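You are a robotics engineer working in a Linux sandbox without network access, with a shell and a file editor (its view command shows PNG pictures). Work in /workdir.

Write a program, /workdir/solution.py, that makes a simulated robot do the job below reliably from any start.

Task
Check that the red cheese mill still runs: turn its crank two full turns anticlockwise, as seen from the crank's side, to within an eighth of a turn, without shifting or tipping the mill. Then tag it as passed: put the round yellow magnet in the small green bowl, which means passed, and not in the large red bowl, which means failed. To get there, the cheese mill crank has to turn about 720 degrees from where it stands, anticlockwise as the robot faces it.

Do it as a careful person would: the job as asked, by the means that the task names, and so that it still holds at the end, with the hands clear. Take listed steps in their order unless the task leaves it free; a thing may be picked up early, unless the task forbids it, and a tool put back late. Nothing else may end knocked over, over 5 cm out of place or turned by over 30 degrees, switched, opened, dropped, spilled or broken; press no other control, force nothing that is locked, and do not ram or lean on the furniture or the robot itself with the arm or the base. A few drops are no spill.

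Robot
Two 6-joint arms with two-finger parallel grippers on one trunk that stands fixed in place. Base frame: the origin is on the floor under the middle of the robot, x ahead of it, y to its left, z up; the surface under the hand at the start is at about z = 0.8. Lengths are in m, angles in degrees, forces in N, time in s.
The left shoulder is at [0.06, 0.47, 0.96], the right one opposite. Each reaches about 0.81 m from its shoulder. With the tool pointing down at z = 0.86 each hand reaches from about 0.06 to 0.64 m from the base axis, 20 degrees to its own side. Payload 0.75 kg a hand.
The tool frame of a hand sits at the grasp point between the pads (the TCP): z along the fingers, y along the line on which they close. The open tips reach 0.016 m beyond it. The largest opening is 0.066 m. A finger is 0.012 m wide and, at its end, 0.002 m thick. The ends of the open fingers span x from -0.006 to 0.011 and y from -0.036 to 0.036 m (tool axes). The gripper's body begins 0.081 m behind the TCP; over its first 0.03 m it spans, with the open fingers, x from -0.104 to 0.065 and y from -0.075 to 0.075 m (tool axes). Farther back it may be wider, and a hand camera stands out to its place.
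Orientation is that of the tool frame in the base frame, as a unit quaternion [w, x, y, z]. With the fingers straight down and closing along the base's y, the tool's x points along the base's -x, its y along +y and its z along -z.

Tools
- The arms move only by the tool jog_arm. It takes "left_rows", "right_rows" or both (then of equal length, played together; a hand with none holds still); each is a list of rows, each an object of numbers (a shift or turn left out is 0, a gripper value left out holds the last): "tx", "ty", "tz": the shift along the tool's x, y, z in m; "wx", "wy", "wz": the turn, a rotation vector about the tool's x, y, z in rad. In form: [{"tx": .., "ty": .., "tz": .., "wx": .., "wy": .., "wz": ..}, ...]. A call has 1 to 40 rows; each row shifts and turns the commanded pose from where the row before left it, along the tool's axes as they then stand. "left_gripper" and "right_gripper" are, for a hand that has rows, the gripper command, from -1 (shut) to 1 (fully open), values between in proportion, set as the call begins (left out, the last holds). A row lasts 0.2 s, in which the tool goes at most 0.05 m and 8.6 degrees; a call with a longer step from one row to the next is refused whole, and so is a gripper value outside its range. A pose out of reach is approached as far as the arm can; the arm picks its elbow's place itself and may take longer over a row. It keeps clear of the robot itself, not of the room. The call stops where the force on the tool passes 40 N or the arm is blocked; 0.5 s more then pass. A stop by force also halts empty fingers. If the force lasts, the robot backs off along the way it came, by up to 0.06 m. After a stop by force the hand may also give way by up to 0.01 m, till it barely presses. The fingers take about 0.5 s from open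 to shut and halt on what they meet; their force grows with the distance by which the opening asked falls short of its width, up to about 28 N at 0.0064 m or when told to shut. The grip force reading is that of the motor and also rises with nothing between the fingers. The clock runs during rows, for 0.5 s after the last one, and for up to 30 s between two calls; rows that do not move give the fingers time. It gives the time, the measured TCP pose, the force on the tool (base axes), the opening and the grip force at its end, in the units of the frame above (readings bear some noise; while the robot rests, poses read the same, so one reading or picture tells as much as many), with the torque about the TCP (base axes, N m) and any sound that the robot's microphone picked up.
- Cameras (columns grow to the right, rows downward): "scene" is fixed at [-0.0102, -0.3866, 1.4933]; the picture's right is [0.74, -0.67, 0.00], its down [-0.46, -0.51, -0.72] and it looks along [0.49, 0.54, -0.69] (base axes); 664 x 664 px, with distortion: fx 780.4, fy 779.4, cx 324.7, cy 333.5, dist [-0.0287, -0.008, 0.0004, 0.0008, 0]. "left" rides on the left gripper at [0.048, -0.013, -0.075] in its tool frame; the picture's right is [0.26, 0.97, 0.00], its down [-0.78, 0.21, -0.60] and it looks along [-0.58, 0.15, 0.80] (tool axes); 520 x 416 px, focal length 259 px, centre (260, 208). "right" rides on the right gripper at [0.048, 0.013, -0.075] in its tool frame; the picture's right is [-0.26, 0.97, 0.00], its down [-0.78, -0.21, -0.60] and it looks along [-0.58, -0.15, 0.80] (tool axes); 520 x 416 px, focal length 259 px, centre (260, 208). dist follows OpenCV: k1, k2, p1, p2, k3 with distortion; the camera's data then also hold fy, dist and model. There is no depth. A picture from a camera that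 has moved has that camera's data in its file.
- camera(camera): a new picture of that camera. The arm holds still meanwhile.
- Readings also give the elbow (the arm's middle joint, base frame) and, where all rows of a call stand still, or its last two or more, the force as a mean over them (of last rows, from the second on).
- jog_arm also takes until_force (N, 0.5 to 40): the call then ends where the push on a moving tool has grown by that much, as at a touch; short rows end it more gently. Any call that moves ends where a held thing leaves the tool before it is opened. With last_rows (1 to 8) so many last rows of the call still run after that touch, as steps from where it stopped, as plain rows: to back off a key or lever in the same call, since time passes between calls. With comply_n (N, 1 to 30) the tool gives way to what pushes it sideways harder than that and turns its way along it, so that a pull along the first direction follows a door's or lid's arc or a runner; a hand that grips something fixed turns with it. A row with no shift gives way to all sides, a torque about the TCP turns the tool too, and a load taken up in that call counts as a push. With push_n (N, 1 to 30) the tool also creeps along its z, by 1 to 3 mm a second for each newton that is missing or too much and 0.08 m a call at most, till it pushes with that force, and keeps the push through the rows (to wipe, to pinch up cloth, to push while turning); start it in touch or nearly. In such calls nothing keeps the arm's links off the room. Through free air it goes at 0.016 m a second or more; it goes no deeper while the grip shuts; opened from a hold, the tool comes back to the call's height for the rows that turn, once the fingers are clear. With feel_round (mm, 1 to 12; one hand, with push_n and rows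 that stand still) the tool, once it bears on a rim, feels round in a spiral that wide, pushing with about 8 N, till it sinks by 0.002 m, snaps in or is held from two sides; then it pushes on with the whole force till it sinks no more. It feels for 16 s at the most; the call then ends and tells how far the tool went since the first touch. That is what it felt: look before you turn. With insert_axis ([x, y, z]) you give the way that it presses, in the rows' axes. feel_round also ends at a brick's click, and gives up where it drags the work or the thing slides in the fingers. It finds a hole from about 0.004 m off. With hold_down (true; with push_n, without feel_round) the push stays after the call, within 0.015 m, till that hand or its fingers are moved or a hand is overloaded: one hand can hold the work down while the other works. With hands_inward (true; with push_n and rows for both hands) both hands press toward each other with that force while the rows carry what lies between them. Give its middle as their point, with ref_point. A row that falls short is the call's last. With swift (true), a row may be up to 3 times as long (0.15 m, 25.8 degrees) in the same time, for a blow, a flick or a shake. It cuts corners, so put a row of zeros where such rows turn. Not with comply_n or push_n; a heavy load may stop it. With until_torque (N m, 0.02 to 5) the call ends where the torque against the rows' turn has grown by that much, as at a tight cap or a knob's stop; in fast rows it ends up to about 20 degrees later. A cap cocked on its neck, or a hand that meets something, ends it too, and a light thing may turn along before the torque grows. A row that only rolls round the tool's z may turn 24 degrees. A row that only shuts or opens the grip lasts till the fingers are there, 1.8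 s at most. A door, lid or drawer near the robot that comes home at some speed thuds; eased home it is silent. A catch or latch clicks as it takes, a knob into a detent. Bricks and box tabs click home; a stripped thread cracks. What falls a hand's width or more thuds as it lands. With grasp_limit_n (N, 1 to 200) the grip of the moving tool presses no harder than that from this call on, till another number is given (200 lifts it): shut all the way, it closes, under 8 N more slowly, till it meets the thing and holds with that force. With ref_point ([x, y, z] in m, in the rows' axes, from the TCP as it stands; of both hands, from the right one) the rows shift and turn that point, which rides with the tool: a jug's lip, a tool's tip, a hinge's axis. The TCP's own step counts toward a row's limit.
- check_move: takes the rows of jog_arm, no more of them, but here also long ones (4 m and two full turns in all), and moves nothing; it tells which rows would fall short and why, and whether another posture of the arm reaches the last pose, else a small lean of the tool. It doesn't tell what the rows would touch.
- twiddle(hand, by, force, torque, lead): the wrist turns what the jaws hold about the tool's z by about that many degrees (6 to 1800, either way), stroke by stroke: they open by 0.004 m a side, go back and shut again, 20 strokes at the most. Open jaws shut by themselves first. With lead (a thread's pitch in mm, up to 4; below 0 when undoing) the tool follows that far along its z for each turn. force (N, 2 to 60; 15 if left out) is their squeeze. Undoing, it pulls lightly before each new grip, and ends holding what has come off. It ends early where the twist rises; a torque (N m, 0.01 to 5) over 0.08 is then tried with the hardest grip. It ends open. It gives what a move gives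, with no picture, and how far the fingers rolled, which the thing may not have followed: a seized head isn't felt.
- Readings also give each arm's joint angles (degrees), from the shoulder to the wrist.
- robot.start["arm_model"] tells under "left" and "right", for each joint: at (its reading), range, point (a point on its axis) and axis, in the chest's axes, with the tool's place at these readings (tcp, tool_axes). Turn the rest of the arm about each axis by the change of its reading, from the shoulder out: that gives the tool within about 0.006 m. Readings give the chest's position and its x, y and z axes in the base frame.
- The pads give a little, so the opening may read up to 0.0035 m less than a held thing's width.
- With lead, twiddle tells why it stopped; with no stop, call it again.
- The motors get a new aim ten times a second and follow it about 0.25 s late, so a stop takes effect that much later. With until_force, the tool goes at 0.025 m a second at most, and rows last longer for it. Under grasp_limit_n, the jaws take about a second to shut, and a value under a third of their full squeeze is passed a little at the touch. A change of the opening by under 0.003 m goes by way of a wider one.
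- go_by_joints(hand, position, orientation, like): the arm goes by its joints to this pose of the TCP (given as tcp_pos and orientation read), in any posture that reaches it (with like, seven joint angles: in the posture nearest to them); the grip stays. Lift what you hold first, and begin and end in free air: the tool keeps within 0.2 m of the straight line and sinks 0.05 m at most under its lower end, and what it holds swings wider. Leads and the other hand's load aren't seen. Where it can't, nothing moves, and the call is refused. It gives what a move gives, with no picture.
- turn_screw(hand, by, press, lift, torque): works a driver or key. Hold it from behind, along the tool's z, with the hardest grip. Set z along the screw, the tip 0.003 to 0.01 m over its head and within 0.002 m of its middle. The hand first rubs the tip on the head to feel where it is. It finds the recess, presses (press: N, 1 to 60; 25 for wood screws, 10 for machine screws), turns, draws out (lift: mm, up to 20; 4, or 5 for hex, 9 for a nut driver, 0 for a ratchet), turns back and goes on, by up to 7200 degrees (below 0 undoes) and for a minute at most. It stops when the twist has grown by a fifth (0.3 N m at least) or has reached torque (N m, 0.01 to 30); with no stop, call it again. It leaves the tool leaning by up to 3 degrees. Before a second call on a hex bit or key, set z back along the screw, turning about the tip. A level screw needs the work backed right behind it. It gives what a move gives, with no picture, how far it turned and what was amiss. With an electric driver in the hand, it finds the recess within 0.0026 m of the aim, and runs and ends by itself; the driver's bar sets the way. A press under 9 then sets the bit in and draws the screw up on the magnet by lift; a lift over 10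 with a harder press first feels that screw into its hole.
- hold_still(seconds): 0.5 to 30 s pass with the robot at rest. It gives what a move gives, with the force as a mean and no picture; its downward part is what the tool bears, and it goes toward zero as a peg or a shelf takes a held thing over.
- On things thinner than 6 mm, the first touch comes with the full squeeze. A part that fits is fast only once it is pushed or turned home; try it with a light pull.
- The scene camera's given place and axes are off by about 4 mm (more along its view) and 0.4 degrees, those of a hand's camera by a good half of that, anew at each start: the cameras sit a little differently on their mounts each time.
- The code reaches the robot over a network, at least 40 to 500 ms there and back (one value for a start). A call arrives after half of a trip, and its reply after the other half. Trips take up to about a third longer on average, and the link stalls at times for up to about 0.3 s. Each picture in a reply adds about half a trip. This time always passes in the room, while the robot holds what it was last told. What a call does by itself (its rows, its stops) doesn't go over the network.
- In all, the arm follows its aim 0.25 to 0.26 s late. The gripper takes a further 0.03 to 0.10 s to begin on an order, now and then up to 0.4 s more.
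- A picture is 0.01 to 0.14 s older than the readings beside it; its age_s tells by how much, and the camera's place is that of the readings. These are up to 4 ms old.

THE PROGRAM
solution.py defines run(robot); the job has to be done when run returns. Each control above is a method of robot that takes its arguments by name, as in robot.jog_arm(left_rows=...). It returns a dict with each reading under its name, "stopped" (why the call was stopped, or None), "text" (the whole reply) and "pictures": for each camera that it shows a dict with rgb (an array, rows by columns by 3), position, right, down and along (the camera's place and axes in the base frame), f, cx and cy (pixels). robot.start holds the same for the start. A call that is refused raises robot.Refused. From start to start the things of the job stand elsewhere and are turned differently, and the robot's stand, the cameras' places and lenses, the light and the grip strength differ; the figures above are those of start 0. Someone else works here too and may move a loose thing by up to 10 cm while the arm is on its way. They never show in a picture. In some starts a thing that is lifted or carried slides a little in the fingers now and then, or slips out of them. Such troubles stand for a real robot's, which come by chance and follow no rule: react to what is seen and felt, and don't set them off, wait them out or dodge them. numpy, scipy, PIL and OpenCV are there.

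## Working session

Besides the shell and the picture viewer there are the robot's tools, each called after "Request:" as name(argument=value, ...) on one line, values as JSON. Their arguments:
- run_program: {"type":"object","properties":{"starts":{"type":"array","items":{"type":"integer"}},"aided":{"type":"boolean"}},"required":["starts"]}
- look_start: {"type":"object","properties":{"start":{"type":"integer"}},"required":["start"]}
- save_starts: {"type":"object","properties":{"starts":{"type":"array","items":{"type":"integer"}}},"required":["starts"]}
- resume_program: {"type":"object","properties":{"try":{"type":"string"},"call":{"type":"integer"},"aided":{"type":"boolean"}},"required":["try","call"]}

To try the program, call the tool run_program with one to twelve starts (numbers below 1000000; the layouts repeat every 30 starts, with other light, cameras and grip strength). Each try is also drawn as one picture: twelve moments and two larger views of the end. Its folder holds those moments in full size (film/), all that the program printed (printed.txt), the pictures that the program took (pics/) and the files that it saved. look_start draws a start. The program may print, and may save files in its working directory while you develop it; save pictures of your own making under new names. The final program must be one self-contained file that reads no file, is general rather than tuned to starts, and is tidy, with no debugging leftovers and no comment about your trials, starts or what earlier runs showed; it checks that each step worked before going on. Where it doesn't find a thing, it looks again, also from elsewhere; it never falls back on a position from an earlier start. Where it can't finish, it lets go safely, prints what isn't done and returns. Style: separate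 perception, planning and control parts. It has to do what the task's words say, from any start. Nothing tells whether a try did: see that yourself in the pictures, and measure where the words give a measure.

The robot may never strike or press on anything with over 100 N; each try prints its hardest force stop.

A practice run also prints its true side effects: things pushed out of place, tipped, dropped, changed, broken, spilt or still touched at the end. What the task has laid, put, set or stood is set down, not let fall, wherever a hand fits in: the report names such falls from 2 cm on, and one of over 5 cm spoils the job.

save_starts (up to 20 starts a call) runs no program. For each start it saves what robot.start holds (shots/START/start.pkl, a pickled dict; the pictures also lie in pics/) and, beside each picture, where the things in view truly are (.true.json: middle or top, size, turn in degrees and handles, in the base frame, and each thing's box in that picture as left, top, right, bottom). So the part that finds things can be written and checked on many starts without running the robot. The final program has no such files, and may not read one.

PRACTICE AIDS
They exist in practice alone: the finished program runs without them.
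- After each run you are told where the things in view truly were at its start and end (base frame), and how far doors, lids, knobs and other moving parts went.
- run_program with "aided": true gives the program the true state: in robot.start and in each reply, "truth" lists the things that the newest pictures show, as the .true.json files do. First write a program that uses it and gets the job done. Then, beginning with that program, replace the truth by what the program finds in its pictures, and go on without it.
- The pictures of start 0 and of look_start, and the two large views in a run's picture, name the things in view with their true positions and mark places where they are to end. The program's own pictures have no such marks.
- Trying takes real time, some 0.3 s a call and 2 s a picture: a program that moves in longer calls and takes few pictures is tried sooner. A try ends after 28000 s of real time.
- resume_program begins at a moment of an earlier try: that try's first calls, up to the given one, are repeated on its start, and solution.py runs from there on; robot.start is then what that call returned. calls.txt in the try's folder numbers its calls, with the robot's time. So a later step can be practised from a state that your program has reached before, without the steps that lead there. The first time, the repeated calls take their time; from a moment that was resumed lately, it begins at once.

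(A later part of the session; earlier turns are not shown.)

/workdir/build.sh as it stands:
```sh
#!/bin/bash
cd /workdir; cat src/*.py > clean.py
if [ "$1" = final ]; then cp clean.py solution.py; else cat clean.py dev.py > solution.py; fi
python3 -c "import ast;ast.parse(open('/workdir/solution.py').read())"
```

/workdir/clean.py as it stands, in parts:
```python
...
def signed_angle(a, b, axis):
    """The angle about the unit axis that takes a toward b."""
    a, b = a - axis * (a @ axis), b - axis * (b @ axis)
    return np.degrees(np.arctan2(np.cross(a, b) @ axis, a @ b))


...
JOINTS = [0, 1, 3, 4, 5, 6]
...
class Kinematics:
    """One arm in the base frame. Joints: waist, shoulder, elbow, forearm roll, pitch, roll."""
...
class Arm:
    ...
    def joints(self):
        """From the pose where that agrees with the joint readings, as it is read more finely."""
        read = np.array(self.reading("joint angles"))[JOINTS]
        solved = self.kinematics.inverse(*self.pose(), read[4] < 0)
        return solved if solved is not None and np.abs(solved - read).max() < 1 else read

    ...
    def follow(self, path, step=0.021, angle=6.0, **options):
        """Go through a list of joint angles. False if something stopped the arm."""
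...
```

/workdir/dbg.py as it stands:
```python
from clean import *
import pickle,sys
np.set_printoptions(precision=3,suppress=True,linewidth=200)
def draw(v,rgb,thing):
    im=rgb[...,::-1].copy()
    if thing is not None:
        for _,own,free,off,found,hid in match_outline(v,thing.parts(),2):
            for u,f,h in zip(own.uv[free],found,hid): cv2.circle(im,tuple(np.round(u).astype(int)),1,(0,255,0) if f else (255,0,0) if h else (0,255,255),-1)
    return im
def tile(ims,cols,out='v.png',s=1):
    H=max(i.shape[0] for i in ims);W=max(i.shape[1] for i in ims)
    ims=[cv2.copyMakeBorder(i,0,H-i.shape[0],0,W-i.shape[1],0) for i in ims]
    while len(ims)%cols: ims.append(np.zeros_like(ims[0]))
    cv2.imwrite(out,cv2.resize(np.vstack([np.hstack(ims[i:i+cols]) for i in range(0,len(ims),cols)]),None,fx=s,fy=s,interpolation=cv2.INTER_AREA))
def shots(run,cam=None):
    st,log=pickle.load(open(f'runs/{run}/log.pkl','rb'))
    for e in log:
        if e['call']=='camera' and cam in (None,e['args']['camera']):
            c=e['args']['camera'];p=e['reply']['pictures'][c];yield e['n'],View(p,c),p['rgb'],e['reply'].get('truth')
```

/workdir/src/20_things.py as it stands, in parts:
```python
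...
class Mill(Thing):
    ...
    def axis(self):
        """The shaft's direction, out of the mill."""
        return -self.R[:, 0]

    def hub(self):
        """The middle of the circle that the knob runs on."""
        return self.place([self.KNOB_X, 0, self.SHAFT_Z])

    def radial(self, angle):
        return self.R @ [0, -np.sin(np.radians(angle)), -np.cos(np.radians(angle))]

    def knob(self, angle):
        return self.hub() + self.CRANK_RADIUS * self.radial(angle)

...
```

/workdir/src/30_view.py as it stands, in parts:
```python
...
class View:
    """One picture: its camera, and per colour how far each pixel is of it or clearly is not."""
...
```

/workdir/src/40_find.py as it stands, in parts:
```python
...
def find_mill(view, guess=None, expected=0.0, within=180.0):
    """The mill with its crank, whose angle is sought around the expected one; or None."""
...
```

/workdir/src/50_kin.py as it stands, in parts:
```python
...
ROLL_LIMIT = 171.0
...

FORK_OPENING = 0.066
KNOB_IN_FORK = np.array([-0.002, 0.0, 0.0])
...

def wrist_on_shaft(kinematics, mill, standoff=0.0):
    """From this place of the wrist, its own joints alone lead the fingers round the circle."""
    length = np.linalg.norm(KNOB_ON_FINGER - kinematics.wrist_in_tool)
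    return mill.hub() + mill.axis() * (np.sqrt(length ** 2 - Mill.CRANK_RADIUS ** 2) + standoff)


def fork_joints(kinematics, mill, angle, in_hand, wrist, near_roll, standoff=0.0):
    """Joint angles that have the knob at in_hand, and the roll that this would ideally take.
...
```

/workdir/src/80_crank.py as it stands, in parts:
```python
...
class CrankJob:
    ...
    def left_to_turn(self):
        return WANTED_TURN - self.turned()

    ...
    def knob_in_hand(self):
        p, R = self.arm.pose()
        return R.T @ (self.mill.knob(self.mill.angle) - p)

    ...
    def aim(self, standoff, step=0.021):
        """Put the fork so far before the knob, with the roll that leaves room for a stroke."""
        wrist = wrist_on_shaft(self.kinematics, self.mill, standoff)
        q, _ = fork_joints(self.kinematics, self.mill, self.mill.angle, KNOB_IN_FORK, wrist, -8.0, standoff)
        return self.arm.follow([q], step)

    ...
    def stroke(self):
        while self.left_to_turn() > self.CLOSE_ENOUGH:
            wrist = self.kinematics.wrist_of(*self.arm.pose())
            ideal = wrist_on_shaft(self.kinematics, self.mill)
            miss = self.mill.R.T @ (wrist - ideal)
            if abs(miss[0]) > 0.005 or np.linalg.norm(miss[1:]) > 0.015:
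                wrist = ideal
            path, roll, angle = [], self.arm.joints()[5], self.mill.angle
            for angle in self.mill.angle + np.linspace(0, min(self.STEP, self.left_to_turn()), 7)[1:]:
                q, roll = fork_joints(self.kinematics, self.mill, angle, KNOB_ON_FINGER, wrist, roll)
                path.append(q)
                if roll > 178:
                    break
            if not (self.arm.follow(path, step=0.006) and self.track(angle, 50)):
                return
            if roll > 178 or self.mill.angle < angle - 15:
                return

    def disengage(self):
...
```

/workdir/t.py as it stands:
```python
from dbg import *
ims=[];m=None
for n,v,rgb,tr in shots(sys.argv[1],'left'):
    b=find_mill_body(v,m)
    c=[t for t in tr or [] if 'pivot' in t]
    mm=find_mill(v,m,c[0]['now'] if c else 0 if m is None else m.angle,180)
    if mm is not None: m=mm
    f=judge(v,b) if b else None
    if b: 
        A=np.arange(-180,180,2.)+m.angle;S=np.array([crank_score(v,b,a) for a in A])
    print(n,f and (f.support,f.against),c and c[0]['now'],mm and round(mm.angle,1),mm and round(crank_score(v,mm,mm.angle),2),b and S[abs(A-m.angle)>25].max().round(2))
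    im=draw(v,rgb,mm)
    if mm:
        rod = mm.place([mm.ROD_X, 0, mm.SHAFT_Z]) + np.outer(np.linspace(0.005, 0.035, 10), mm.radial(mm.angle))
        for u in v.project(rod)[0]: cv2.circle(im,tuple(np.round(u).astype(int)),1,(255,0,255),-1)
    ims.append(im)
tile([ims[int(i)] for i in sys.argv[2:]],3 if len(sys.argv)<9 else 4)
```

```bash
cd /workdir && cat runs/009_start3/notes.txt
```

```text
#5 t=13 ok=1 exp 0 seen -2.3 true -0.0 knob [-11. -15. 168.] wrist [-139.   12.  102.] roll -53 ([0.51, 0.144, 0.923], -180.0, 0)
#7 t=16 ok=1 exp -2 seen -2.1 true -0.0 knob [-19.  -7.  61.] wrist [-62.   3.   2.] roll -26 ([0.51, 0.144, 0.923], -180.0, 0)
#9 t=19 ok=1 exp -2 seen 0.2 true -0.0 knob [-21.  -1.  43.] wrist [-46.  -9.  -5.] roll -25 ([0.51, 0.144, 0.923], -180.0, 0)
#11 t=23 ok=1 exp 0 seen 0.8 true -0.0 knob [0. 4. 1.] wrist [ 1. -3.  2.] roll -23 ([0.51, 0.144, 0.923], -180.0, 0)
#13 t=26 ok=1 exp 31 seen 26.7 true 27.7 knob [-3. 24. -2.] wrist [2. 1. 1.] roll 14 ([0.51, 0.144, 0.923], -180.0, 0)
#15 t=29 ok=1 exp 57 seen 54.5 true 55.6 knob [-5. 24. -2.] wrist [ 1. -1.  2.] roll 42 ([0.51, 0.144, 0.923], -180.0, 0)
#17 t=32 ok=1 exp 84 seen 81.0 true 82.5 knob [-5. 22. -2.] wrist [ 1. -2. -1.] roll 70 ([0.51, 0.144, 0.923], 180.0, 0)
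#19 t=35 ok=1 exp 111 seen 108.0 true 110.2 knob [-5. 24. -2.] wrist [ 0. -7. -3.] roll 95 ([0.51, 0.144, 0.923], 179.0, 0)
#21 t=38 ok=1 exp 138 seen 136.8 true 138.2 knob [-5. 22. -3.] wrist [  1. -10.  -1.] roll 120 ([0.509, 0.144, 0.923], 179.0, 0)
#23 t=41 ok=1 exp 167 seen 167.9 true 167.9 knob [-3. 22. -2.] wrist [  2. -13.  -0.] roll 148 ([0.509, 0.144, 0.923], 178.0, 0)
#25 t=44 ok=1 exp 198 seen 196.8 true 197.5 knob [-5. 22. -1.] wrist [  3. -16.   0.] roll 171 ([0.509, 0.144, 0.923], 178.0, 0)
#27 t=46 ok=1 exp 202 seen 206.7 true 207.5 knob [ 2. 20.  1.] wrist [ 0. -3. -4.] roll 170 ([0.509, 0.144, 0.923], 178.0, 0)
#30 t=52 ok=1 exp 207 seen 205.6 true 207.6 knob [-16.  24.  62.] wrist [-64.  -8.  -1.] roll 171 ([0.509, 0.144, 0.923], 178.0, 0)
#34 t=73 ok=1 exp 206 seen 205.2 true 207.6 knob [-21.  -6.  63.] wrist [-65.  -3.   2.] roll -170 ([0.509, 0.144, 0.923], 178.0, 0)
#36 t=76 ok=1 exp 205 seen 205.1 true 207.6 knob [-17.  -3.  44.] wrist [-45.   0.   1.] roll -171 ([0.509, 0.144, 0.923], 178.0, 0)
#38 t=79 ok=1 exp 205 seen 204.6 true 207.6 knob [-0. -4.  0.] wrist [ 1. -5.  3.] roll -171 ([0.509, 0.144, 0.923], 178.0, 0)
#40 t=83 ok=1 exp 235 seen 233.5 true 234.2 knob [-6. 24. -1.] wrist [ 1.  3. -1.] roll -144 ([0.509, 0.144, 0.923], 178.0, 0)
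#42 t=86 ok=1 exp 263 seen 261.3 true 261.9 knob [-4. 24. -2.] wrist [ 1.  2. -1.] roll -117 ([0.509, 0.144, 0.923], 178.0, 0)
#44 t=89 ok=1 exp 291 seen 288.2 true 289.2 knob [-1. 24. -1.] wrist [ 2. -1.  5.] roll -91 ([0.509, 0.144, 0.923], 178.0, 0)
#46 t=92 ok=1 exp 318 seen 314.5 true 314.2 knob [-7. 25. -3.] wrist [2. 4. 1.] roll -66 ([0.509, 0.144, 0.923], 178.0, 0)
#48 t=95 ok=1 exp 345 seen 341.5 true 340.9 knob [-5. 24. -4.] wrist [ 3.  4. -1.] roll -34 ([0.509, 0.144, 0.923], 178.0, 0)
#50 t=98 ok=1 exp 372 seen 365.8 true 366.8 knob [-7. 25. -3.] wrist [ 3.  8. -1.] roll -4 ([0.509, 0.144, 0.923], 178.0, 0)
#52 t=102 ok=1 exp 396 seen 390.8 true 391.3 knob [-7. 25. -2.] wrist [ 3.  7. -3.] roll 24 ([0.509, 0.144, 0.923], 178.0, 0)
#54 t=104 ok=1 exp 421 seen 418.3 true 419.1 knob [-8. 25. -3.] wrist [ 1. -1. -3.] roll 51 ([0.508, 0.145, 0.923], 177.0, 0)
#56 t=108 ok=1 exp 448 seen 442.8 true 444.4 knob [-8. 24. -3.] wrist [ 1. -6. -6.] roll 78 ([0.508, 0.145, 0.923], 176.0, 0)
#58 t=111 ok=1 exp 473 seen 467.4 true 469.1 knob [-8. 25. -3.] wrist [ -0. -11.  -6.] roll 100 ([0.508, 0.146, 0.923], 175.0, 0)
#60 t=114 ok=1 exp 497 seen 491.7 true 493.0 knob [-6. 23. -4.] wrist [  1. -23.  -6.] roll 123 ([0.507, 0.146, 0.923], 173.0, 0)
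#62 t=117 ok=1 exp 522 seen 517.4 true 519.6 knob [-7. 25. -6.] wrist [  3. -11.   6.] roll 150 ([0.506, 0.147, 0.923], 171.0, 0)
#64 t=120 ok=1 exp 547 seen 544.4 true 544.7 knob [-7. 23. -3.] wrist [  3. -12.   4.] roll 171 ([0.506, 0.146, 0.923], 171.0, 0)
#66 t=122 ok=1 exp 554 seen 553.3 true 552.9 knob [-7. 23. -3.] wrist [  3. -10.   6.] roll 171 ([0.506, 0.146, 0.923], 171.0, 0)
#69 t=127 ok=1 exp 553 seen 552.8 true 553.4 knob [-29.  26.  56.] wrist [-60. -20.  12.] roll 171 ([0.506, 0.146, 0.923], 171.0, 0)
#73 t=149 ok=1 exp 553 seen 552.4 true 553.4 knob [-19.  -3.  63.] wrist [-65.  -1.  -1.] roll -170 ([0.506, 0.146, 0.923], 171.0, 0)
#75 t=151 ok=1 exp 552 seen 552.3 true 553.4 knob [-15.  -5.  46.] wrist [-47.  -0.   1.] roll -171 ([0.506, 0.146, 0.923], 171.0, 0)
#77 t=155 ok=1 exp 552 seen 553.1 true 553.4 knob [-1. -2.  0.] wrist [ 1.  2. -1.] roll -171 ([0.506, 0.146, 0.923], 171.0, 0)
#79 t=158 ok=1 exp 583 seen 578.4 true 579.9 knob [-6. 25. -1.] wrist [ 0. -0.  1.] roll -149 ([0.506, 0.146, 0.923], 171.0, 0)
#81 t=162 ok=1 exp 608 seen 599.9 true 606.6 knob [-7. 25.  0.] wrist [-1. -4. 11.] roll -126 ([0.506, 0.146, 0.923], 171.0, 0)
#83 t=165 ok=1 exp 630 seen 630.5 true 632.2 knob [-1. 23. -1.] wrist [ 2. -2.  6.] roll -106 ([0.506, 0.146, 0.923], 171.0, 0)
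#85 t=168 ok=1 exp 660 seen 659.6 true 658.8 knob [-4. 24. -0.] wrist [ 2. -4.  3.] roll -77 ([0.506, 0.146, 0.923], 171.0, 0)
#87 t=171 ok=1 exp 690 seen 684.8 true 684.8 knob [-7. 25. -2.] wrist [2. 2. 1.] roll -47 ([0.506, 0.146, 0.923], 171.0, 0)
#89 t=174 ok=1 exp 715 seen 709.7 true 710.4 knob [-6. 25. -3.] wrist [2. 3. 0.] roll -17 ([0.506, 0.146, 0.923], 171.0, 0)
#91 t=177 ok=1 exp 718 seen 714.4 true 715.3 knob [-7. 25. -3.] wrist [ 2.  4. -1.] roll -13 ([0.506, 0.146, 0.923], 171.0, 0)
#94 t=182 ok=1 exp 714 seen 716.2 true 715.7 knob [-25.  18.  58.] wrist [-61.  11.  -2.] roll -9 ([0.506, 0.146, 0.923], 171.0, 0)
cpu 16.577550366
```

View /workdir/runs/009_start3/film.png

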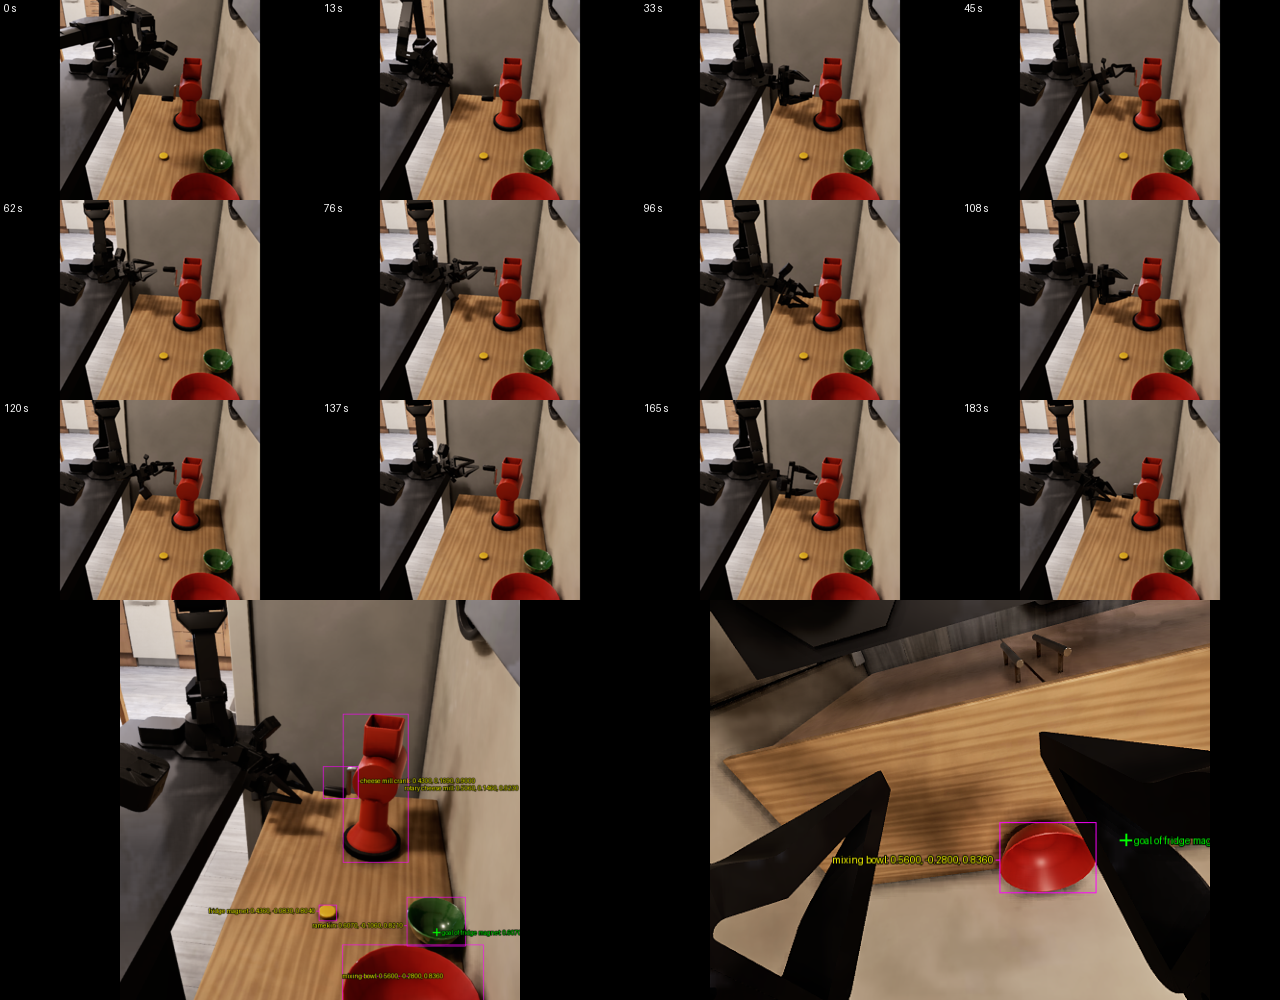

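```bash
cd /workdir && cat > lp.py <<'E'
import numpy as np
from scipy.optimize import linprog
np.set_printoptions(precision=2,suppress=True,linewidth=200)
def limit(th,psi,mu=0.8,com=(-0.003,0.012),ax=0.0,nc=8,R=0.057):
    t=np.radians(th);k=np.array([-0.088,0.03-0.06*np.sin(t),0.148-0.06*np.cos(t)])
    T=np.array([0,-np.cos(t),np.sin(t)]);U=np.array([0,-np.sin(t),-np.cos(t)])
    F=T-np.tan(np.radians(psi))*U+np.array([ax,0,0])
    cols=[]
    for a in np.linspace(0,2*np.pi,nc,endpoint=False):
        p=R*np.array([np.cos(a),np.sin(a),0])
        for b in np.linspace(0,2*np.pi,12,endpoint=False):
            f=np.array([mu*np.cos(b),mu*np.sin(b),1]);cols.append(np.r_[f,np.cross(p,f)])
    cols.append(np.r_[F,np.cross(k,F)])
    g=np.array([0,0,-1.]);b=-np.r_[g,np.cross([*com,0.1],g)]
    c=np.zeros(len(cols));c[-1]=-1
    r=linprog(c,A_eq=np.array(cols).T,b_eq=b);return r.x[-1] if r.status==0 else 9
P=[-75,-60,-45,-30,-15,0,15,30,45,60,75]
for mu in (0.5,1.0):
    print('mu',mu,'inward angle',P)
    for th in range(0,360,30): print(f'{th:4d}',np.array([limit(th,p,mu) for p in P]))
E
python3 lp.py; grep -n "" runs/009_start3/calls.txt | sed -n 10,16p | cut -c1-300
```

```text
mu 0.5 inward angle [-75, -60, -45, -30, -15, 0, 15, 30, 45, 60, 75]
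   0 [0.39 0.61 0.45 0.36 0.3  0.27 0.24 0.21 0.18 0.14 0.09]
  30 [0.15 0.2  0.22 0.23 0.24 0.24 0.25 0.25 0.25 0.19 0.08]
  60 [0.08 0.13 0.17 0.21 0.25 0.29 0.33 0.31 0.2  0.12 0.05]
  90 [0.06 0.12 0.18 0.25 0.33 0.35 0.26 0.19 0.14 0.09 0.05]
 120 [0.07 0.14 0.25 0.31 0.26 0.22 0.18 0.15 0.12 0.09 0.05]
 150 [0.09 0.19 0.2  0.19 0.18 0.17 0.16 0.14 0.13 0.11 0.08]
 180 [0.08 0.12 0.14 0.15 0.16 0.16 0.17 0.17 0.18 0.2  0.16]
 210 [0.05 0.09 0.12 0.14 0.17 0.19 0.23 0.28 0.34 0.44 0.39]
 240 [0.05 0.09 0.13 0.17 0.23 0.31 0.4  0.62 0.79 0.61 0.15]
 270 [0.05 0.11 0.18 0.28 0.4  0.63 0.92 1.04 0.45 0.2  0.08]
 300 [0.08 0.2  0.34 0.62 0.92 1.16 0.63 0.36 0.22 0.13 0.06]
 330 [0.16 0.44 0.79 1.04 0.63 0.42 0.3  0.23 0.17 0.12 0.07]
mu 1.0 inward angle [-75, -60, -45, -30, -15, 0, 15, 30, 45, 60, 75]
   0 [0.39 0.82 0.96 0.77 0.6  0.47 0.39 0.32 0.25 0.18 0.1 ]
  30 [0.25 0.37 0.4  0.4  0.39 0.38 0.36 0.33 0.27 0.19 0.09]
  60 [0.13 0.21 0.27 0.32 0.36 0.38 0.38 0.31 0.22 0.14 0.07]
  90 [0.09 0.18 0.25 0.33 0.38 0.35 0.28 0.22 0.17 0.11 0.06]
 120 [0.09 0.18 0.27 0.31 0.28 0.24 0.21 0.17 0.14 0.11 0.06]
 150 [0.1  0.19 0.22 0.22 0.21 0.19 0.18 0.17 0.15 0.13 0.09]
 180 [0.09 0.14 0.17 0.17 0.18 0.19 0.19 0.2  0.2  0.2  0.18]
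 210 [0.07 0.11 0.14 0.17 0.19 0.22 0.25 0.28 0.34 0.44 0.39]
 240 [0.06 0.11 0.15 0.2  0.25 0.31 0.4  0.62 0.79 0.82 0.25]
 270 [0.06 0.13 0.2  0.28 0.4  0.63 0.95 1.42 0.96 0.37 0.13]
 300 [0.09 0.2  0.34 0.62 0.95 1.54 1.58 0.77 0.4  0.21 0.09]
 330 [0.18 0.44 0.79 1.42 1.58 0.94 0.6  0.4  0.27 0.18 0.09]
10:10 22.6 s jog_arm
11:11 23.0 s camera
12:12 26.3 s jog_arm
13:13 26.7 s camera
14:14 29.3 s jog_arm
15:15 29.7 s camera
16:16 32.4 s jog_arm
```

```bash
cd /workdir && python3 t.py 009_start3 5 7 9 11 17 19 21 23 25 27 29 37 | awk '{printf "%s | ", $0; if (NR%2==0) print ""}'
```

```text
5 (178, 13) -0.0 -2.3 1.23 0.26 | 7 (194, 12) -0.0 -2.0 1.26 0.45 | 
9 (204, 11) -0.0 0.2 1.11 0.62 | 11 (232, 17) -0.0 0.8 1.1 0.46 | 
13 (250, 63) 27.7 27.1 0.99 0.16 | 15 (261, 5) 55.6 54.1 0.94 0.17 | 
17 (212, 13) 82.5 80.5 0.92 0.16 | 19 (226, 7) 110.2 108.5 0.9 0.23 | 
21 (193, 8) 138.2 136.8 0.84 0.27 | 23 (216, 21) 167.9 167.8 0.74 0.26 | 
25 (231, 15) 197.5 196.7 0.77 0.18 | 27 (227, 17) 207.5 206.6 0.78 0.21 | 
30 (256, 17) 207.6 205.7 1.21 0.35 | 34 (197, 20) 207.6 205.2 1.18 0.33 | 
36 (215, 20) 207.6 205.1 1.12 0.34 | 38 (202, 21) 207.6 204.6 1.05 0.12 | 
40 (220, 64) 234.2 233.7 1.01 0.2 | 42 (186, 28) 261.9 261.5 0.74 0.26 | 
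44 (238, 5) 289.2 288.2 0.6 0.44 | 46 (272, 13) 314.2 314.5 0.96 0.36 | 
48 (253, 12) 340.9 341.4 1.03 0.45 | 50 (276, 30) 366.8 366.0 0.9 0.14 | 
52 (279, 31) 391.3 390.7 1.02 0.15 | 54 (257, 7) 419.1 418.4 0.98 0.17 | 
56 (212, 7) 444.4 442.9 0.88 0.07 | 58 (221, 6) 469.1 467.6 0.89 0.17 | 
60 (198, 13) 493.0 491.7 0.85 0.11 | 62 (217, 13) 519.6 520.3 0.81 0.19 | 
64 (200, 18) 544.7 544.6 0.75 0.21 | 66 (215, 21) 552.9 553.3 0.78 0.24 | 
69 (256, 18) 553.4 552.8 1.07 0.22 | 73 (198, 21) 553.4 552.5 1.04 0.32 | 
75 (207, 22) 553.4 552.4 1.02 0.37 | 77 (189, 27) 553.4 553.2 0.93 0.15 | 
79 (208, 19) 579.9 578.6 0.99 0.19 | 81 (175, 37) 606.6 600.0 0.84 0.16 | 
83 (223, 6) 632.2 630.5 0.6 0.28 | 85 (264, 12) 658.8 659.7 0.7 0.5 | 
87 (266, 21) 684.8 684.8 1.11 0.26 | 89 (270, 12) 710.4 709.9 0.99 0.22 | 
91 (266, 18) 715.3 714.6 0.95 0.17 | 94 (260, 9) 715.7 716.2 1.19 0.2 | 
```

View /workdir/v.png

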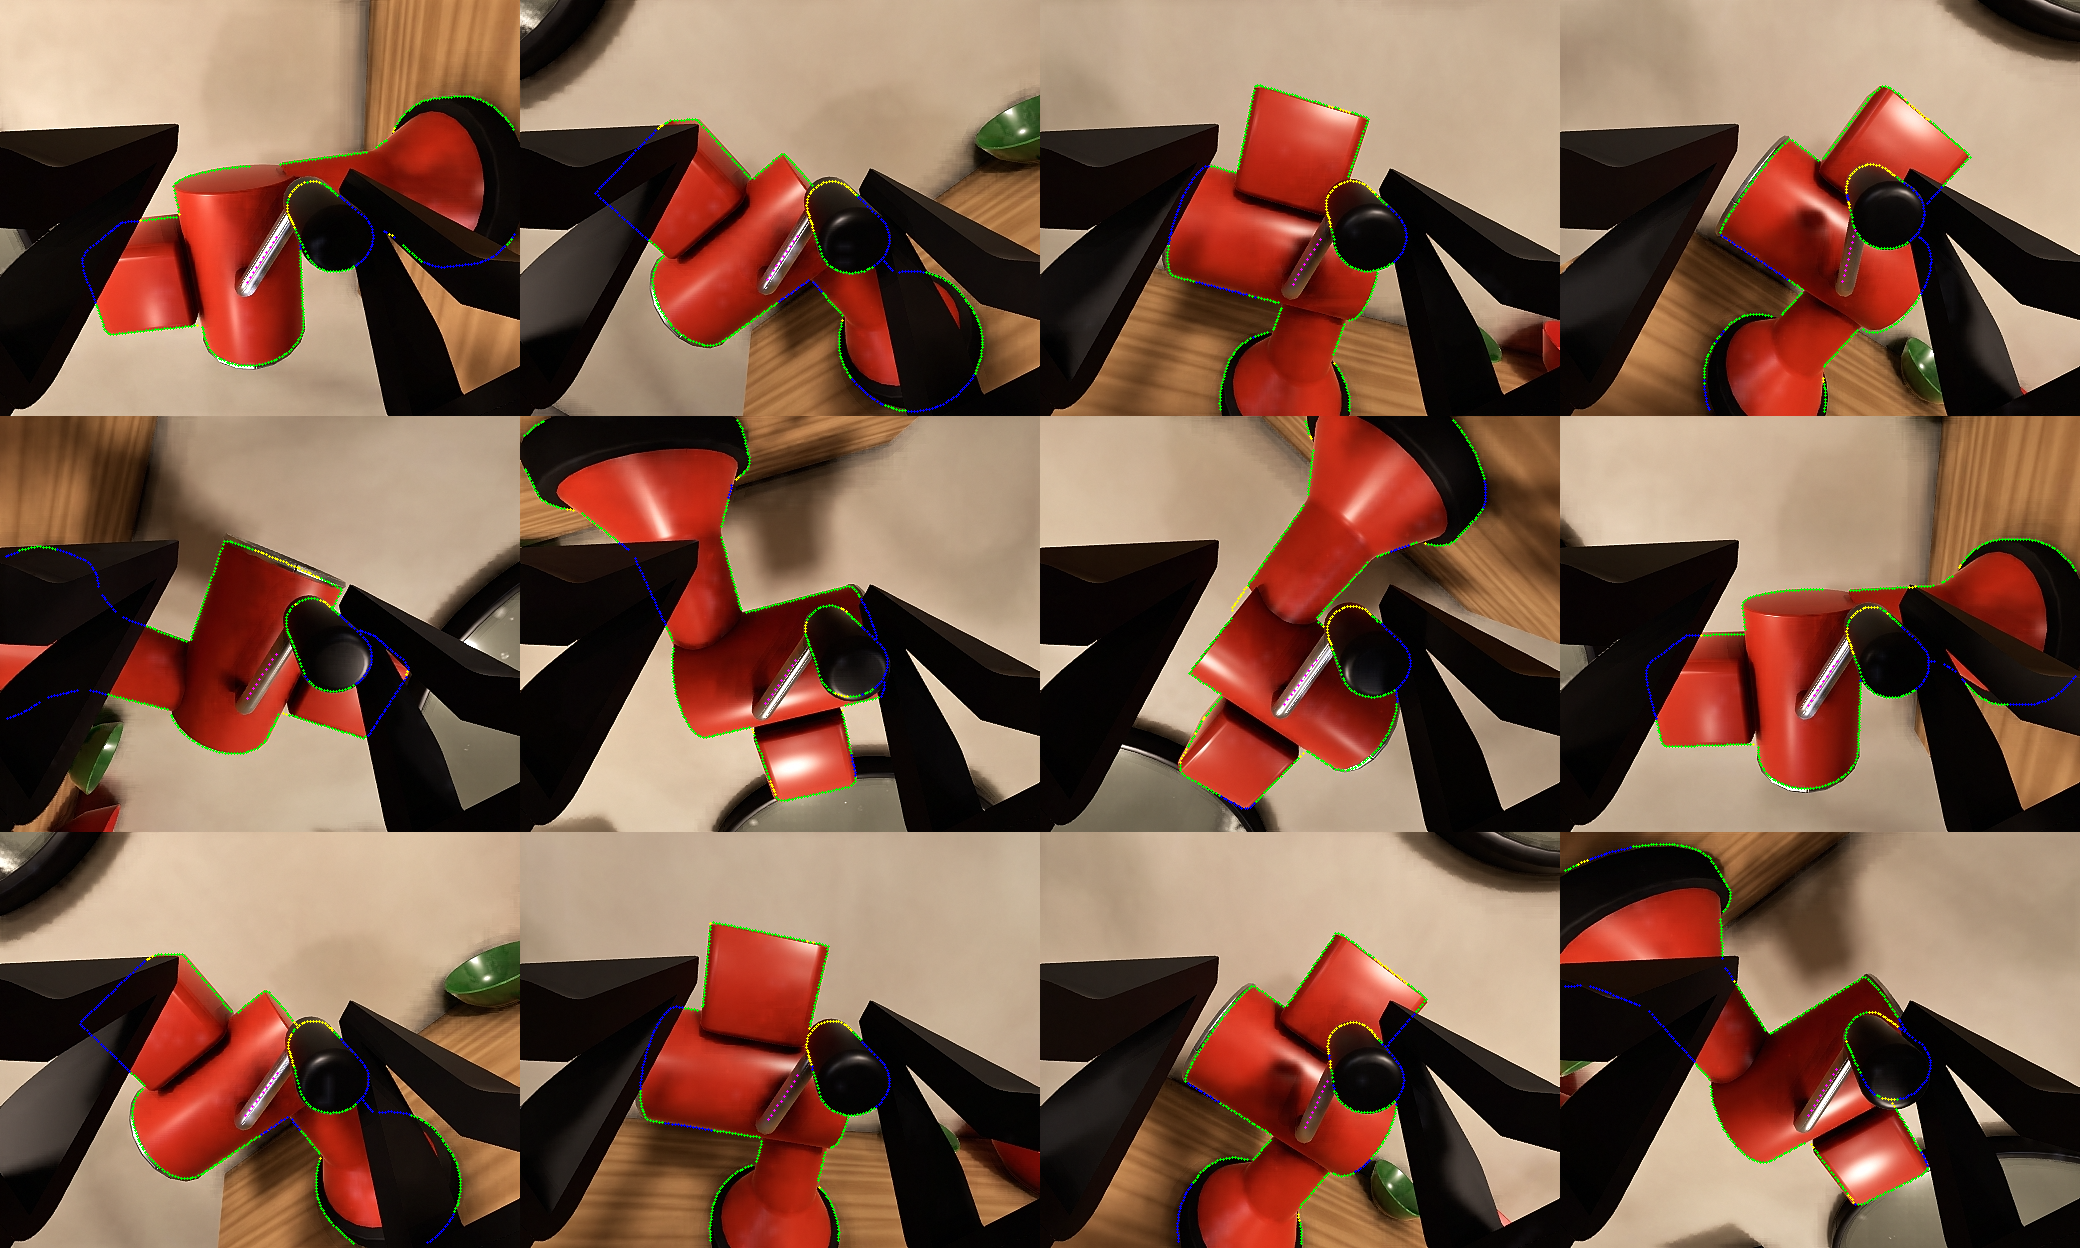

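```bash
cd /workdir && cat > t2.py <<'E'
from dbg import *
np.set_printoptions(precision=1,suppress=True)
st,log=pickle.load(open(f'runs/{sys.argv[1]}/log.pkl','rb'))
K=Kinematics(st,'left');m=None;last=None
for e in log:
    r=e['reply']
    if 'left_tcp_pos' in r: 
        w,x,y,z=r['left_orientation'];p=np.array(r['left_tcp_pos']);R=Rotation.from_quat([x,y,z,w]).as_matrix();F=r['left_wrist_force'];q=r['left_joint angles']
    if e['call']=='camera':
        v=View(r['pictures']['left'],'left');c=[t for t in r['truth'] if 'pivot' in t][0]
        n=find_mill(v,m,c['now'],30)
        if m is not None and e['n']>10:
            kn=R.T@(n.knob(n.angle)-p)*1000; ko=R.T@(m.knob(n.angle)-p)*1000
            lead=signed_angle(n.radial(n.angle+90),-R[:,1],n.axis())
            tilt=np.degrees(np.arcsin(R[:,1]@n.axis()))
            print(e['n'],round(n.angle),'new',kn,'by old mill',ko,'hub',(n.hub()-np.array(c['pivot'])+[0.038,0,0])*1000,'rot',Rotation.from_matrix(n.R).as_rotvec(degrees=True),'lead %.0f tilt %.1f'%(lead,tilt),np.array(q)[JOINTS][3:])
        m=n
E
python3 t2.py 009_start3
```

```text
11 1 new [0.2 3.9 1.1] by old mill [-0.9  0.4  0.4] hub [-13.1 -15.7   5.8] rot [ 2.5 -2.4 -3.3] lead 12 tilt 3.6 [ 74.6 -61.5 -23.5]
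13 27 new [-3.  23.8 -2.1] by old mill [-2.6 26.5 -2.7] hub [-13.2 -16.9   7.6] rot [ 1.9 -2.8 -2.8] lead 18 tilt -1.3 [ 58.4 -59.2  14.3]
15 54 new [-4.7 24.4 -1.5] by old mill [-3.8 25.7 -2.3] hub [-12.5 -16.9   9. ] rot [ 1.8 -3.1 -2.8] lead 16 tilt -1.8 [ 50.2 -64.   42.4]
17 81 new [-5.5 22.8 -1.6] by old mill [-4.4 24.4 -1.4] hub [-12.3 -15.6  10.4] rot [ 1.8 -2.8 -2.8] lead 18 tilt -1.8 [ 46.5 -71.6  70.2]
19 109 new [-5.2 23.1 -2.2] by old mill [-4.2 24.7 -0.6] hub [-13.  -14.5  11.2] rot [ 2.  -2.7 -3.3] lead 17 tilt -3.6 [ 47.  -81.   95.3]
21 137 new [-4.6 21.9 -2.8] by old mill [-3.4 23.9 -1.7] hub [-12.3 -13.2  10.8] rot [ 1.9 -2.9 -3.7] lead 15 tilt -4.8 [ 51.  -89.1 120. ]
23 168 new [-3.1 21.6 -2.4] by old mill [-2.7 22.9 -1.4] hub [-13.1 -11.5  10.3] rot [ 2.3 -2.9 -3.8] lead 14 tilt -6.1 [ 59.  -95.  147.8]
25 197 new [-4.7 22.4 -0.6] by old mill [-3.8 24.1 -1. ] hub [-12.9  -9.8   8.8] rot [ 2.7 -2.5 -4.2] lead 9 tilt -8.3 [ 68.2 -97.4 170.6]
27 207 new [ 1.7 20.1  1.3] by old mill [ 2.4 19.8  2.6] hub [-14.  -10.    7.6] rot [ 3.2 -2.7 -5. ] lead -4 tilt -7.5 [ 65.6 -95.4 170.6]
30 206 new [-16.1  23.4  62.4] by old mill [-17.4  21.5  62.7] hub [-14.2 -12.5   9.7] rot [ 2.1 -3.2 -5. ] lead -4 tilt -7.7 [  74.7 -101.2  171.1]
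34 205 new [-21.3  -6.   62.5] by old mill [-22.2  -4.7  61.8] hub [-13.5 -10.9   9.9] rot [ 2.1 -3.5 -5.6] lead 13 tilt 3.4 [  68.1 -100.4 -170.4]
36 205 new [-16.6  -2.6  43.8] by old mill [-16.2  -1.9  43.8] hub [-13.4 -10.4   9.2] rot [ 2.3 -3.4 -5.8] lead 12 tilt 3.6 [  64.5  -98.7 -171. ]
38 205 new [-0.4 -3.7  0. ] by old mill [-0.4 -0.9  0.1] hub [-12.9  -7.8   7.4] rot [ 2.7 -3.5 -5.9] lead 14 tilt 3.8 [  58.6  -93.7 -171.2]
40 234 new [-6.1 24.3 -1.6] by old mill [-2.1 23.6 -1.3] hub [-11.8 -11.6   6.3] rot [ 2.8 -2.1 -4.3] lead 15 tilt -1.9 [  74.   -89.  -144.2]
42 261 new [-4.1 23.8 -2. ] by old mill [-4.  24.8 -2. ] hub [-12.1 -11.6   5. ] rot [ 3.2 -2.1 -4.7] lead 16 tilt -2.0 [  78.3  -81.  -117.5]
44 288 new [-1.  23.8 -0.8] by old mill [-2.2 25.4 -2.7] hub [-12.  -11.    3.1] rot [ 2.8 -3.2 -5.7] lead 17 tilt -3.0 [ 78.8 -72.3 -91.3]
46 314 new [-7.3 24.6 -2.8] by old mill [-5.3 26.4 -0.8] hub [-12.5 -13.6   4.7] rot [ 2.4 -2.6 -4.8] lead 17 tilt -3.5 [ 77.  -63.8 -65.3]
48 341 new [-5.4 24.2 -4. ] by old mill [-4.9 24.8 -2.9] hub [-13.4 -14.3   5.4] rot [ 2.6 -2.4 -5.3] lead 18 tilt -2.8 [ 68.7 -58.3 -34.4]
50 366 new [-7.  25.  -3.2] by old mill [-6.7 27.5 -4. ] hub [-13.4 -16.    6.4] rot [ 2.  -2.8 -4.7] lead 19 tilt -3.9 [ 58.2 -56.3  -4.2]
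52 391 new [-7.4 25.  -2.5] by old mill [-6.8 26.1 -2.4] hub [-13.5 -16.1   7.4] rot [ 1.8 -3.  -4.9] lead 19 tilt -3.6 [ 48.7 -59.2  24.5]
54 418 new [-8.4 25.4 -2.7] by old mill [-5.8 25.5 -0.5] hub [-13.3 -15.    8.3] rot [ 1.7 -3.2 -6.2] lead 17 tilt -3.3 [ 42.2 -65.8  51.3]
56 443 new [-8.1 24.4 -2.8] by old mill [-6.5 26.6 -1.6] hub [-13.4 -13.7  10.1] rot [ 1.8 -2.8 -6.7] lead 19 tilt -3.6 [ 40.5 -74.4  77.6]
58 468 new [-7.7 24.8 -2.6] by old mill [-6.1 26.4 -1.1] hub [-12.5 -12.2  10.4] rot [ 2.  -2.8 -7.4] lead 19 tilt -5.0 [ 42.2 -82.9 100.3]
60 492 new [-6.4 22.7 -4.1] by old mill [-4.5 27.6 -1.4] hub [-12.7  -9.9  10.4] rot [ 1.9 -2.8 -9.4] lead 19 tilt -7.9 [ 47.1 -90.1 122.7]
62 520 new [-6.1 22.8 -4.3] by old mill [-5.8 26.1 -1.1] hub [-13.2  -8.    9.5] rot [  2.3  -3.1 -11.1] lead 16 tilt -4.3 [ 47.8 -91.  149.8]
64 545 new [-7.  23.4 -3.3] by old mill [-6.7 25.1 -4.1] hub [-12.8  -6.1   8.8] rot [  2.6  -2.5 -11.4] lead 15 tilt -6.0 [ 56.4 -92.4 171.4]
66 553 new [-6.8 22.8 -3.3] by old mill [-6.5 22.7 -3.5] hub [-12.6  -6.3   8.7] rot [  2.6  -2.4 -11.1] lead 7 tilt -8.1 [ 58.9 -92.4 171.1]
69 553 new [-29.1  26.3  55.6] by old mill [-30.5  24.6  55.8] hub [-12.8  -8.   10.5] rot [  2.1  -3.  -11.8] lead 8 tilt -9.4 [ 68.3 -98.6 171.5]
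73 552 new [-19.   -3.3  63.4] by old mill [-18.6  -3.3  64.3] hub [-13.7  -8.3  10. ] rot [  1.9  -3.  -12.5] lead 19 tilt 4.9 [  56.8  -97.8 -170. ]
75 552 new [-15.3  -5.2  45.8] by old mill [-15.5  -4.4  45.4] hub [-13.1  -7.4   9.9] rot [  2.1  -3.  -12.4] lead 18 tilt 5.5 [  53.1  -95.8 -171.4]
77 553 new [-1.5 -2.   0.4] by old mill [-1.  -0.4  0.6] hub [-12.8  -6.    8.6] rot [  2.4  -2.7 -11.7] lead 19 tilt 7.0 [  46.3  -91.4 -171. ]
79 579 new [-5.6 24.5 -1.1] by old mill [-2.7 25.7 -2.4] hub [-11.4  -7.    5.9] rot [  2.9  -2.5 -12.3] lead 19 tilt -1.6 [  61.2  -87.7 -149.1]
81 600 new [-6.7 25.3  0.2] by old mill [-5.9 30.5 -2.1] hub [-9.4 -7.1  1.6] rot [  1.8  -4.  -13.7] lead 22 tilt -4.3 [  66.6  -81.3 -126.4]
83 630 new [-1.4 23.3 -1. ] by old mill [-1.9 21.4  2.7] hub [-12.1  -6.7   2.9] rot [  2.7  -3.1 -12.7] lead 15 tilt -4.0 [  69.1  -73.6 -105.7]
85 660 new [-3.9 24.1 -0.1] by old mill [-3.3 23.6 -0.3] hub [-12.1  -6.8   3.4] rot [  2.9  -2.4 -13.6] lead 15 tilt -2.1 [ 68.4 -64.7 -76.8]
87 685 new [-7.1 25.2 -2.3] by old mill [-6.  28.1 -0.9] hub [-13.1  -9.7   4. ] rot [  2.6  -2.3 -12.5] lead 19 tilt -2.4 [ 62.4 -57.5 -46.5]
89 710 new [-6.2 25.1 -2.7] by old mill [-5.5 26.5 -3.1] hub [-13.3 -10.7   4.7] rot [  2.3  -2.6 -12.7] lead 19 tilt -2.6 [ 52.7 -54.4 -17.2]
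91 715 new [-6.7 25.1 -2.6] by old mill [-5.9 25.5 -2.5] hub [-13.2 -10.9   5.6] rot [  2.1  -2.6 -12.5] lead 17 tilt -3.4 [ 50.7 -54.2 -13. ]
94 716 new [-25.5  17.5  58. ] by old mill [-24.6  21.7  59.1] hub [-15.2 -14.2   7.4] rot [  1.9  -2.6 -13.3] lead 16 tilt -2.8 [ 56.6 -60.9  -9.3]
```

```bash
cd /workdir && python3 - <<'E'
s=open('src/50_kin.py').read()
old=s[s.index("FORK_OPENING = "):s.index("def wrist_on_shaft")]
new='''KNOB_IN_FORK = np.array([0.0, 0.0, 0.0])
KNOB_ON_FINGER = np.array([0.0, 0.0245, 0.0])
ROLL_LEAD = 0.0
SLIDE = 0.005


def knob_place(angle):
    """Where the knob is to lie on the finger at this crank angle.

    The finger slides a little outward while the knob rises and inward after it has passed the top,
    so that the friction between them steadies the mill instead of twisting it.
    """
    return KNOB_ON_FINGER + [SLIDE * np.cos(np.radians(angle + 15)), 0, 0]


'''
s=s.replace(old,new)
open('src/50_kin.py','w').write(s)
s=open('src/80_crank.py').read()
old=s[s.index("            path, roll, angle = "):s.index("            if not (self.arm.follow(path")]
new='''            path, roll, angle = [], self.arm.joints()[5], self.mill.angle
            step = min(self.STEP, self.left_to_turn())
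            astray = (self.knob_in_hand() - knob_place(angle)) * [1, 0, 1]
            for share in np.linspace(0, 1, 7)[1:]:
                angle = self.mill.angle + share * step
                in_hand = knob_place(angle) + (1 - share) * astray
                q, roll = fork_joints(self.kinematics, self.mill, angle, in_hand, wrist, roll)
                path.append(q)
                if roll > ROLL_LIMIT:
                    break
'''
s=s.replace(old,new).replace("if roll > 178 or","if roll > ROLL_LIMIT or")
s=s.replace("q, _ = fork_joints(self.kinematics, self.mill, self.mill.angle, KNOB_IN_FORK, wrist, -8.0, standoff)","q, _ = fork_joints(self.kinematics, self.mill, self.mill.angle, knob_place(self.mill.angle) * [1, 0, 1], wrist, -25.0, standoff)")
open('src/80_crank.py','w').write(s)
E
./build.sh
```

```text
(no output)
```

Request:
run_program(starts=[3,5,14,29], aided=true)

```text
start 3: the program ran to its end; ended at 51 s after 26 calls; force stops 0; side effects: none; picture: runs/010_start3/film.png
truly, at the start (base frame, m): cheese mill crank middle [0.432, 0.15, 0.9], turned to -0.0 degrees (shut 0.0, open 360.0); fridge magnet middle [0.436, -0.083, 0.804], turned -51.0 degrees; ramekin middle [0.607, -0.106, 0.821], turned -18.0 degrees; rotary cheese mill middle [0.51, 0.144, 0.923], turned -180.0 degrees; mixing bowl middle [0.56, -0.28, 0.836], turned 90.0 degrees
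truly, at the end (base frame, m): cheese mill crank middle [0.432, 0.173, 0.991], turned to 208.3 degrees (shut 0.0, open 360.0); fridge magnet middle [0.436, -0.083, 0.804], turned -51.0 degrees; ramekin middle [0.607, -0.106, 0.821], turned -18.0 degrees; rotary cheese mill middle [0.51, 0.144, 0.923], turned 180.0 degrees; mixing bowl middle [0.56, -0.28, 0.836], turned 90.0 degrees
truly, parts that move: cheese mill crank turns from 0 (shut) to 360 (open) degrees: -0 at the start, -0 to 208.3 on the way, 208.3 at the end
the left arm cannot go straight to [0.34 0.18 1.01]

start 5: the program ran to its end; ended at 174 s after 82 calls; force stops 0; side effects: none; picture: runs/010_start5/film.png
truly, at the start (base frame, m): cheese mill crank middle [0.532, 0.15, 0.9], turned to -0.0 degrees (shut 0.0, open 360.0); fridge magnet middle [0.438, -0.01, 0.804], turned 157.0 degrees; ramekin middle [0.585, -0.004, 0.821], turned 78.0 degrees; rotary cheese mill middle [0.61, 0.144, 0.923], turned 180.0 degrees
truly, at the end (base frame, m): cheese mill crank middle [0.532, 0.146, 0.9], turned to 725.3 degrees (shut 0.0, open 360.0); fridge magnet middle [0.438, -0.01, 0.804], turned 157.0 degrees; ramekin middle [0.585, -0.004, 0.821], turned 78.0 degrees; rotary cheese mill middle [0.61, 0.143, 0.923], turned 180.0 degrees
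truly, parts that move: cheese mill crank turns from 0 (shut) to 360 (open) degrees: -0 at the start, -0 to 725.3 on the way, 725.3 at the end

start 14: the program ran to its end; ended at 167 s after 91 calls; force stops 0; side effects: none; picture: runs/010_start14/film.png
truly, at the start (base frame, m): cheese mill crank middle [0.532, 0.15, 0.9], turned to -0.0 degrees (shut 0.0, open 360.0); fridge magnet middle [0.487, -0.14, 0.804], turned 39.0 degrees; ramekin middle [0.681, -0.155, 0.821], turned 108.0 degrees; rotary cheese mill middle [0.61, 0.144, 0.923], turned 180.0 degrees; mixing bowl middle [0.59, -0.327, 0.836], turned 90.0 degrees
truly, at the end (base frame, m): cheese mill crank middle [0.532, 0.145, 0.9], turned to 725.7 degrees (shut 0.0, open 360.0); fridge magnet middle [0.487, -0.14, 0.804], turned 39.0 degrees; ramekin middle [0.681, -0.155, 0.821], turned 108.0 degrees; rotary cheese mill middle [0.61, 0.143, 0.923], turned 180.0 degrees
truly, parts that move: cheese mill crank turns from 0 (shut) to 360 (open) degrees: -0 at the start, -0 to 725.7 on the way, 725.7 at the end

start 29: the program ran to its end; ended at 161 s after 84 calls; force stops 0; side effects: none; picture: runs/010_start29/film.png
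truly, at the start (base frame, m): cheese mill crank middle [0.532, 0.15, 0.9], turned to -0.0 degrees (shut 0.0, open 360.0); fridge magnet middle [0.419, -0.214, 0.804], turned -160.0 degrees; ramekin middle [0.595, -0.099, 0.821], turned -100.0 degrees; rotary cheese mill middle [0.61, 0.144, 0.923], turned 180.0 degrees; mixing bowl middle [0.59, -0.441, 0.836], turned 90.0 degrees
truly, at the end (base frame, m): cheese mill crank middle [0.531, 0.151, 0.9], turned to 724.9 degrees (shut 0.0, open 360.0); fridge magnet middle [0.419, -0.214, 0.804], turned -160.0 degrees; ramekin middle [0.595, -0.099, 0.821], turned -100.0 degrees; rotary cheese mill middle [0.609, 0.144, 0.923], turned 177.0 degrees
truly, parts that move: cheese mill crank turns from 0 (shut) to 360 (open) degrees: -0 at the start, -0 to 724.9 on the way, 724.9 at the end
```

```bash
cd /workdir; ls runs; cut -c1-140 runs/010_start3/notes.txt
```

```text
003_start3
004_start3
005_start3
006_start14
006_start16
006_start18
006_start24
006_start3
006_start34
007_start14
007_start29
007_start5
008_start3
009_start3
010_start14
010_start29
010_start3
010_start5
#5 t=13 ok=1 exp 0 seen -1.4 true -0.0 knob [-12. -15. 168.] wrist [-139.   10.  101.] roll -54 ([0.51, 0.144, 0.923], -180.0, 0)
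#7 t=17 ok=1 exp -1 seen -0.4 true -0.0 knob [-12.  -4.  61.] wrist [-62.  -1.   3.] roll -36 ([0.51, 0.144, 0.923], -180.0, 0)
#9 t=19 ok=1 exp -0 seen -0.0 true -0.0 knob [-13.   1.  44.] wrist [-46.  -3.  -5.] roll -35 ([0.51, 0.144, 0.923], -180.0, 0)
#11 t=23 ok=1 exp -0 seen 0.4 true -0.0 knob [-1.  3. -0.] wrist [ 0. -3. -5.] roll -36 ([0.51, 0.144, 0.923], -180.0, 0)
#13 t=26 ok=1 exp 30 seen 28.5 true 31.5 knob [ 1. 22. -3.] wrist [  1.   3. -10.] roll 2 ([0.51, 0.144, 0.923], -180.0, 0)
#15 t=30 ok=1 exp 59 seen 60.5 true 61.1 knob [-0. 21. -3.] wrist [ 2. -1. -7.] roll 33 ([0.51, 0.144, 0.923], -180.0, 0)
#17 t=33 ok=1 exp 90 seen 92.1 true 92.7 knob [-3. 22. -2.] wrist [ 3. -2. -8.] roll 65 ([0.51, 0.144, 0.923], -180.0, 0)
#19 t=36 ok=1 exp 122 seen 123.9 true 125.0 knob [-7. 23. -0.] wrist [  2.  -3. -10.] roll 94 ([0.51, 0.144, 0.923], 180.0, 0)
#21 t=40 ok=1 exp 154 seen 157.1 true 156.8 knob [-6. 22.  0.] wrist [ 2. -2. -9.] roll 124 ([0.51, 0.144, 0.923], 180.0, 0)
#23 t=45 ok=1 exp 187 seen 184.8 true 185.3 knob [-8. 24.  1.] wrist [ 2. -5. -9.] roll 157 ([0.51, 0.144, 0.923], 180.0, 0)
#25 t=48 ok=1 exp 205 seen 198.3 true 207.0 knob [-6. 32.  2.] wrist [  2. -11. -13.] roll 171 ([0.51, 0.144, 0.923], 180.0, 0)
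cpu 5.103746558
```

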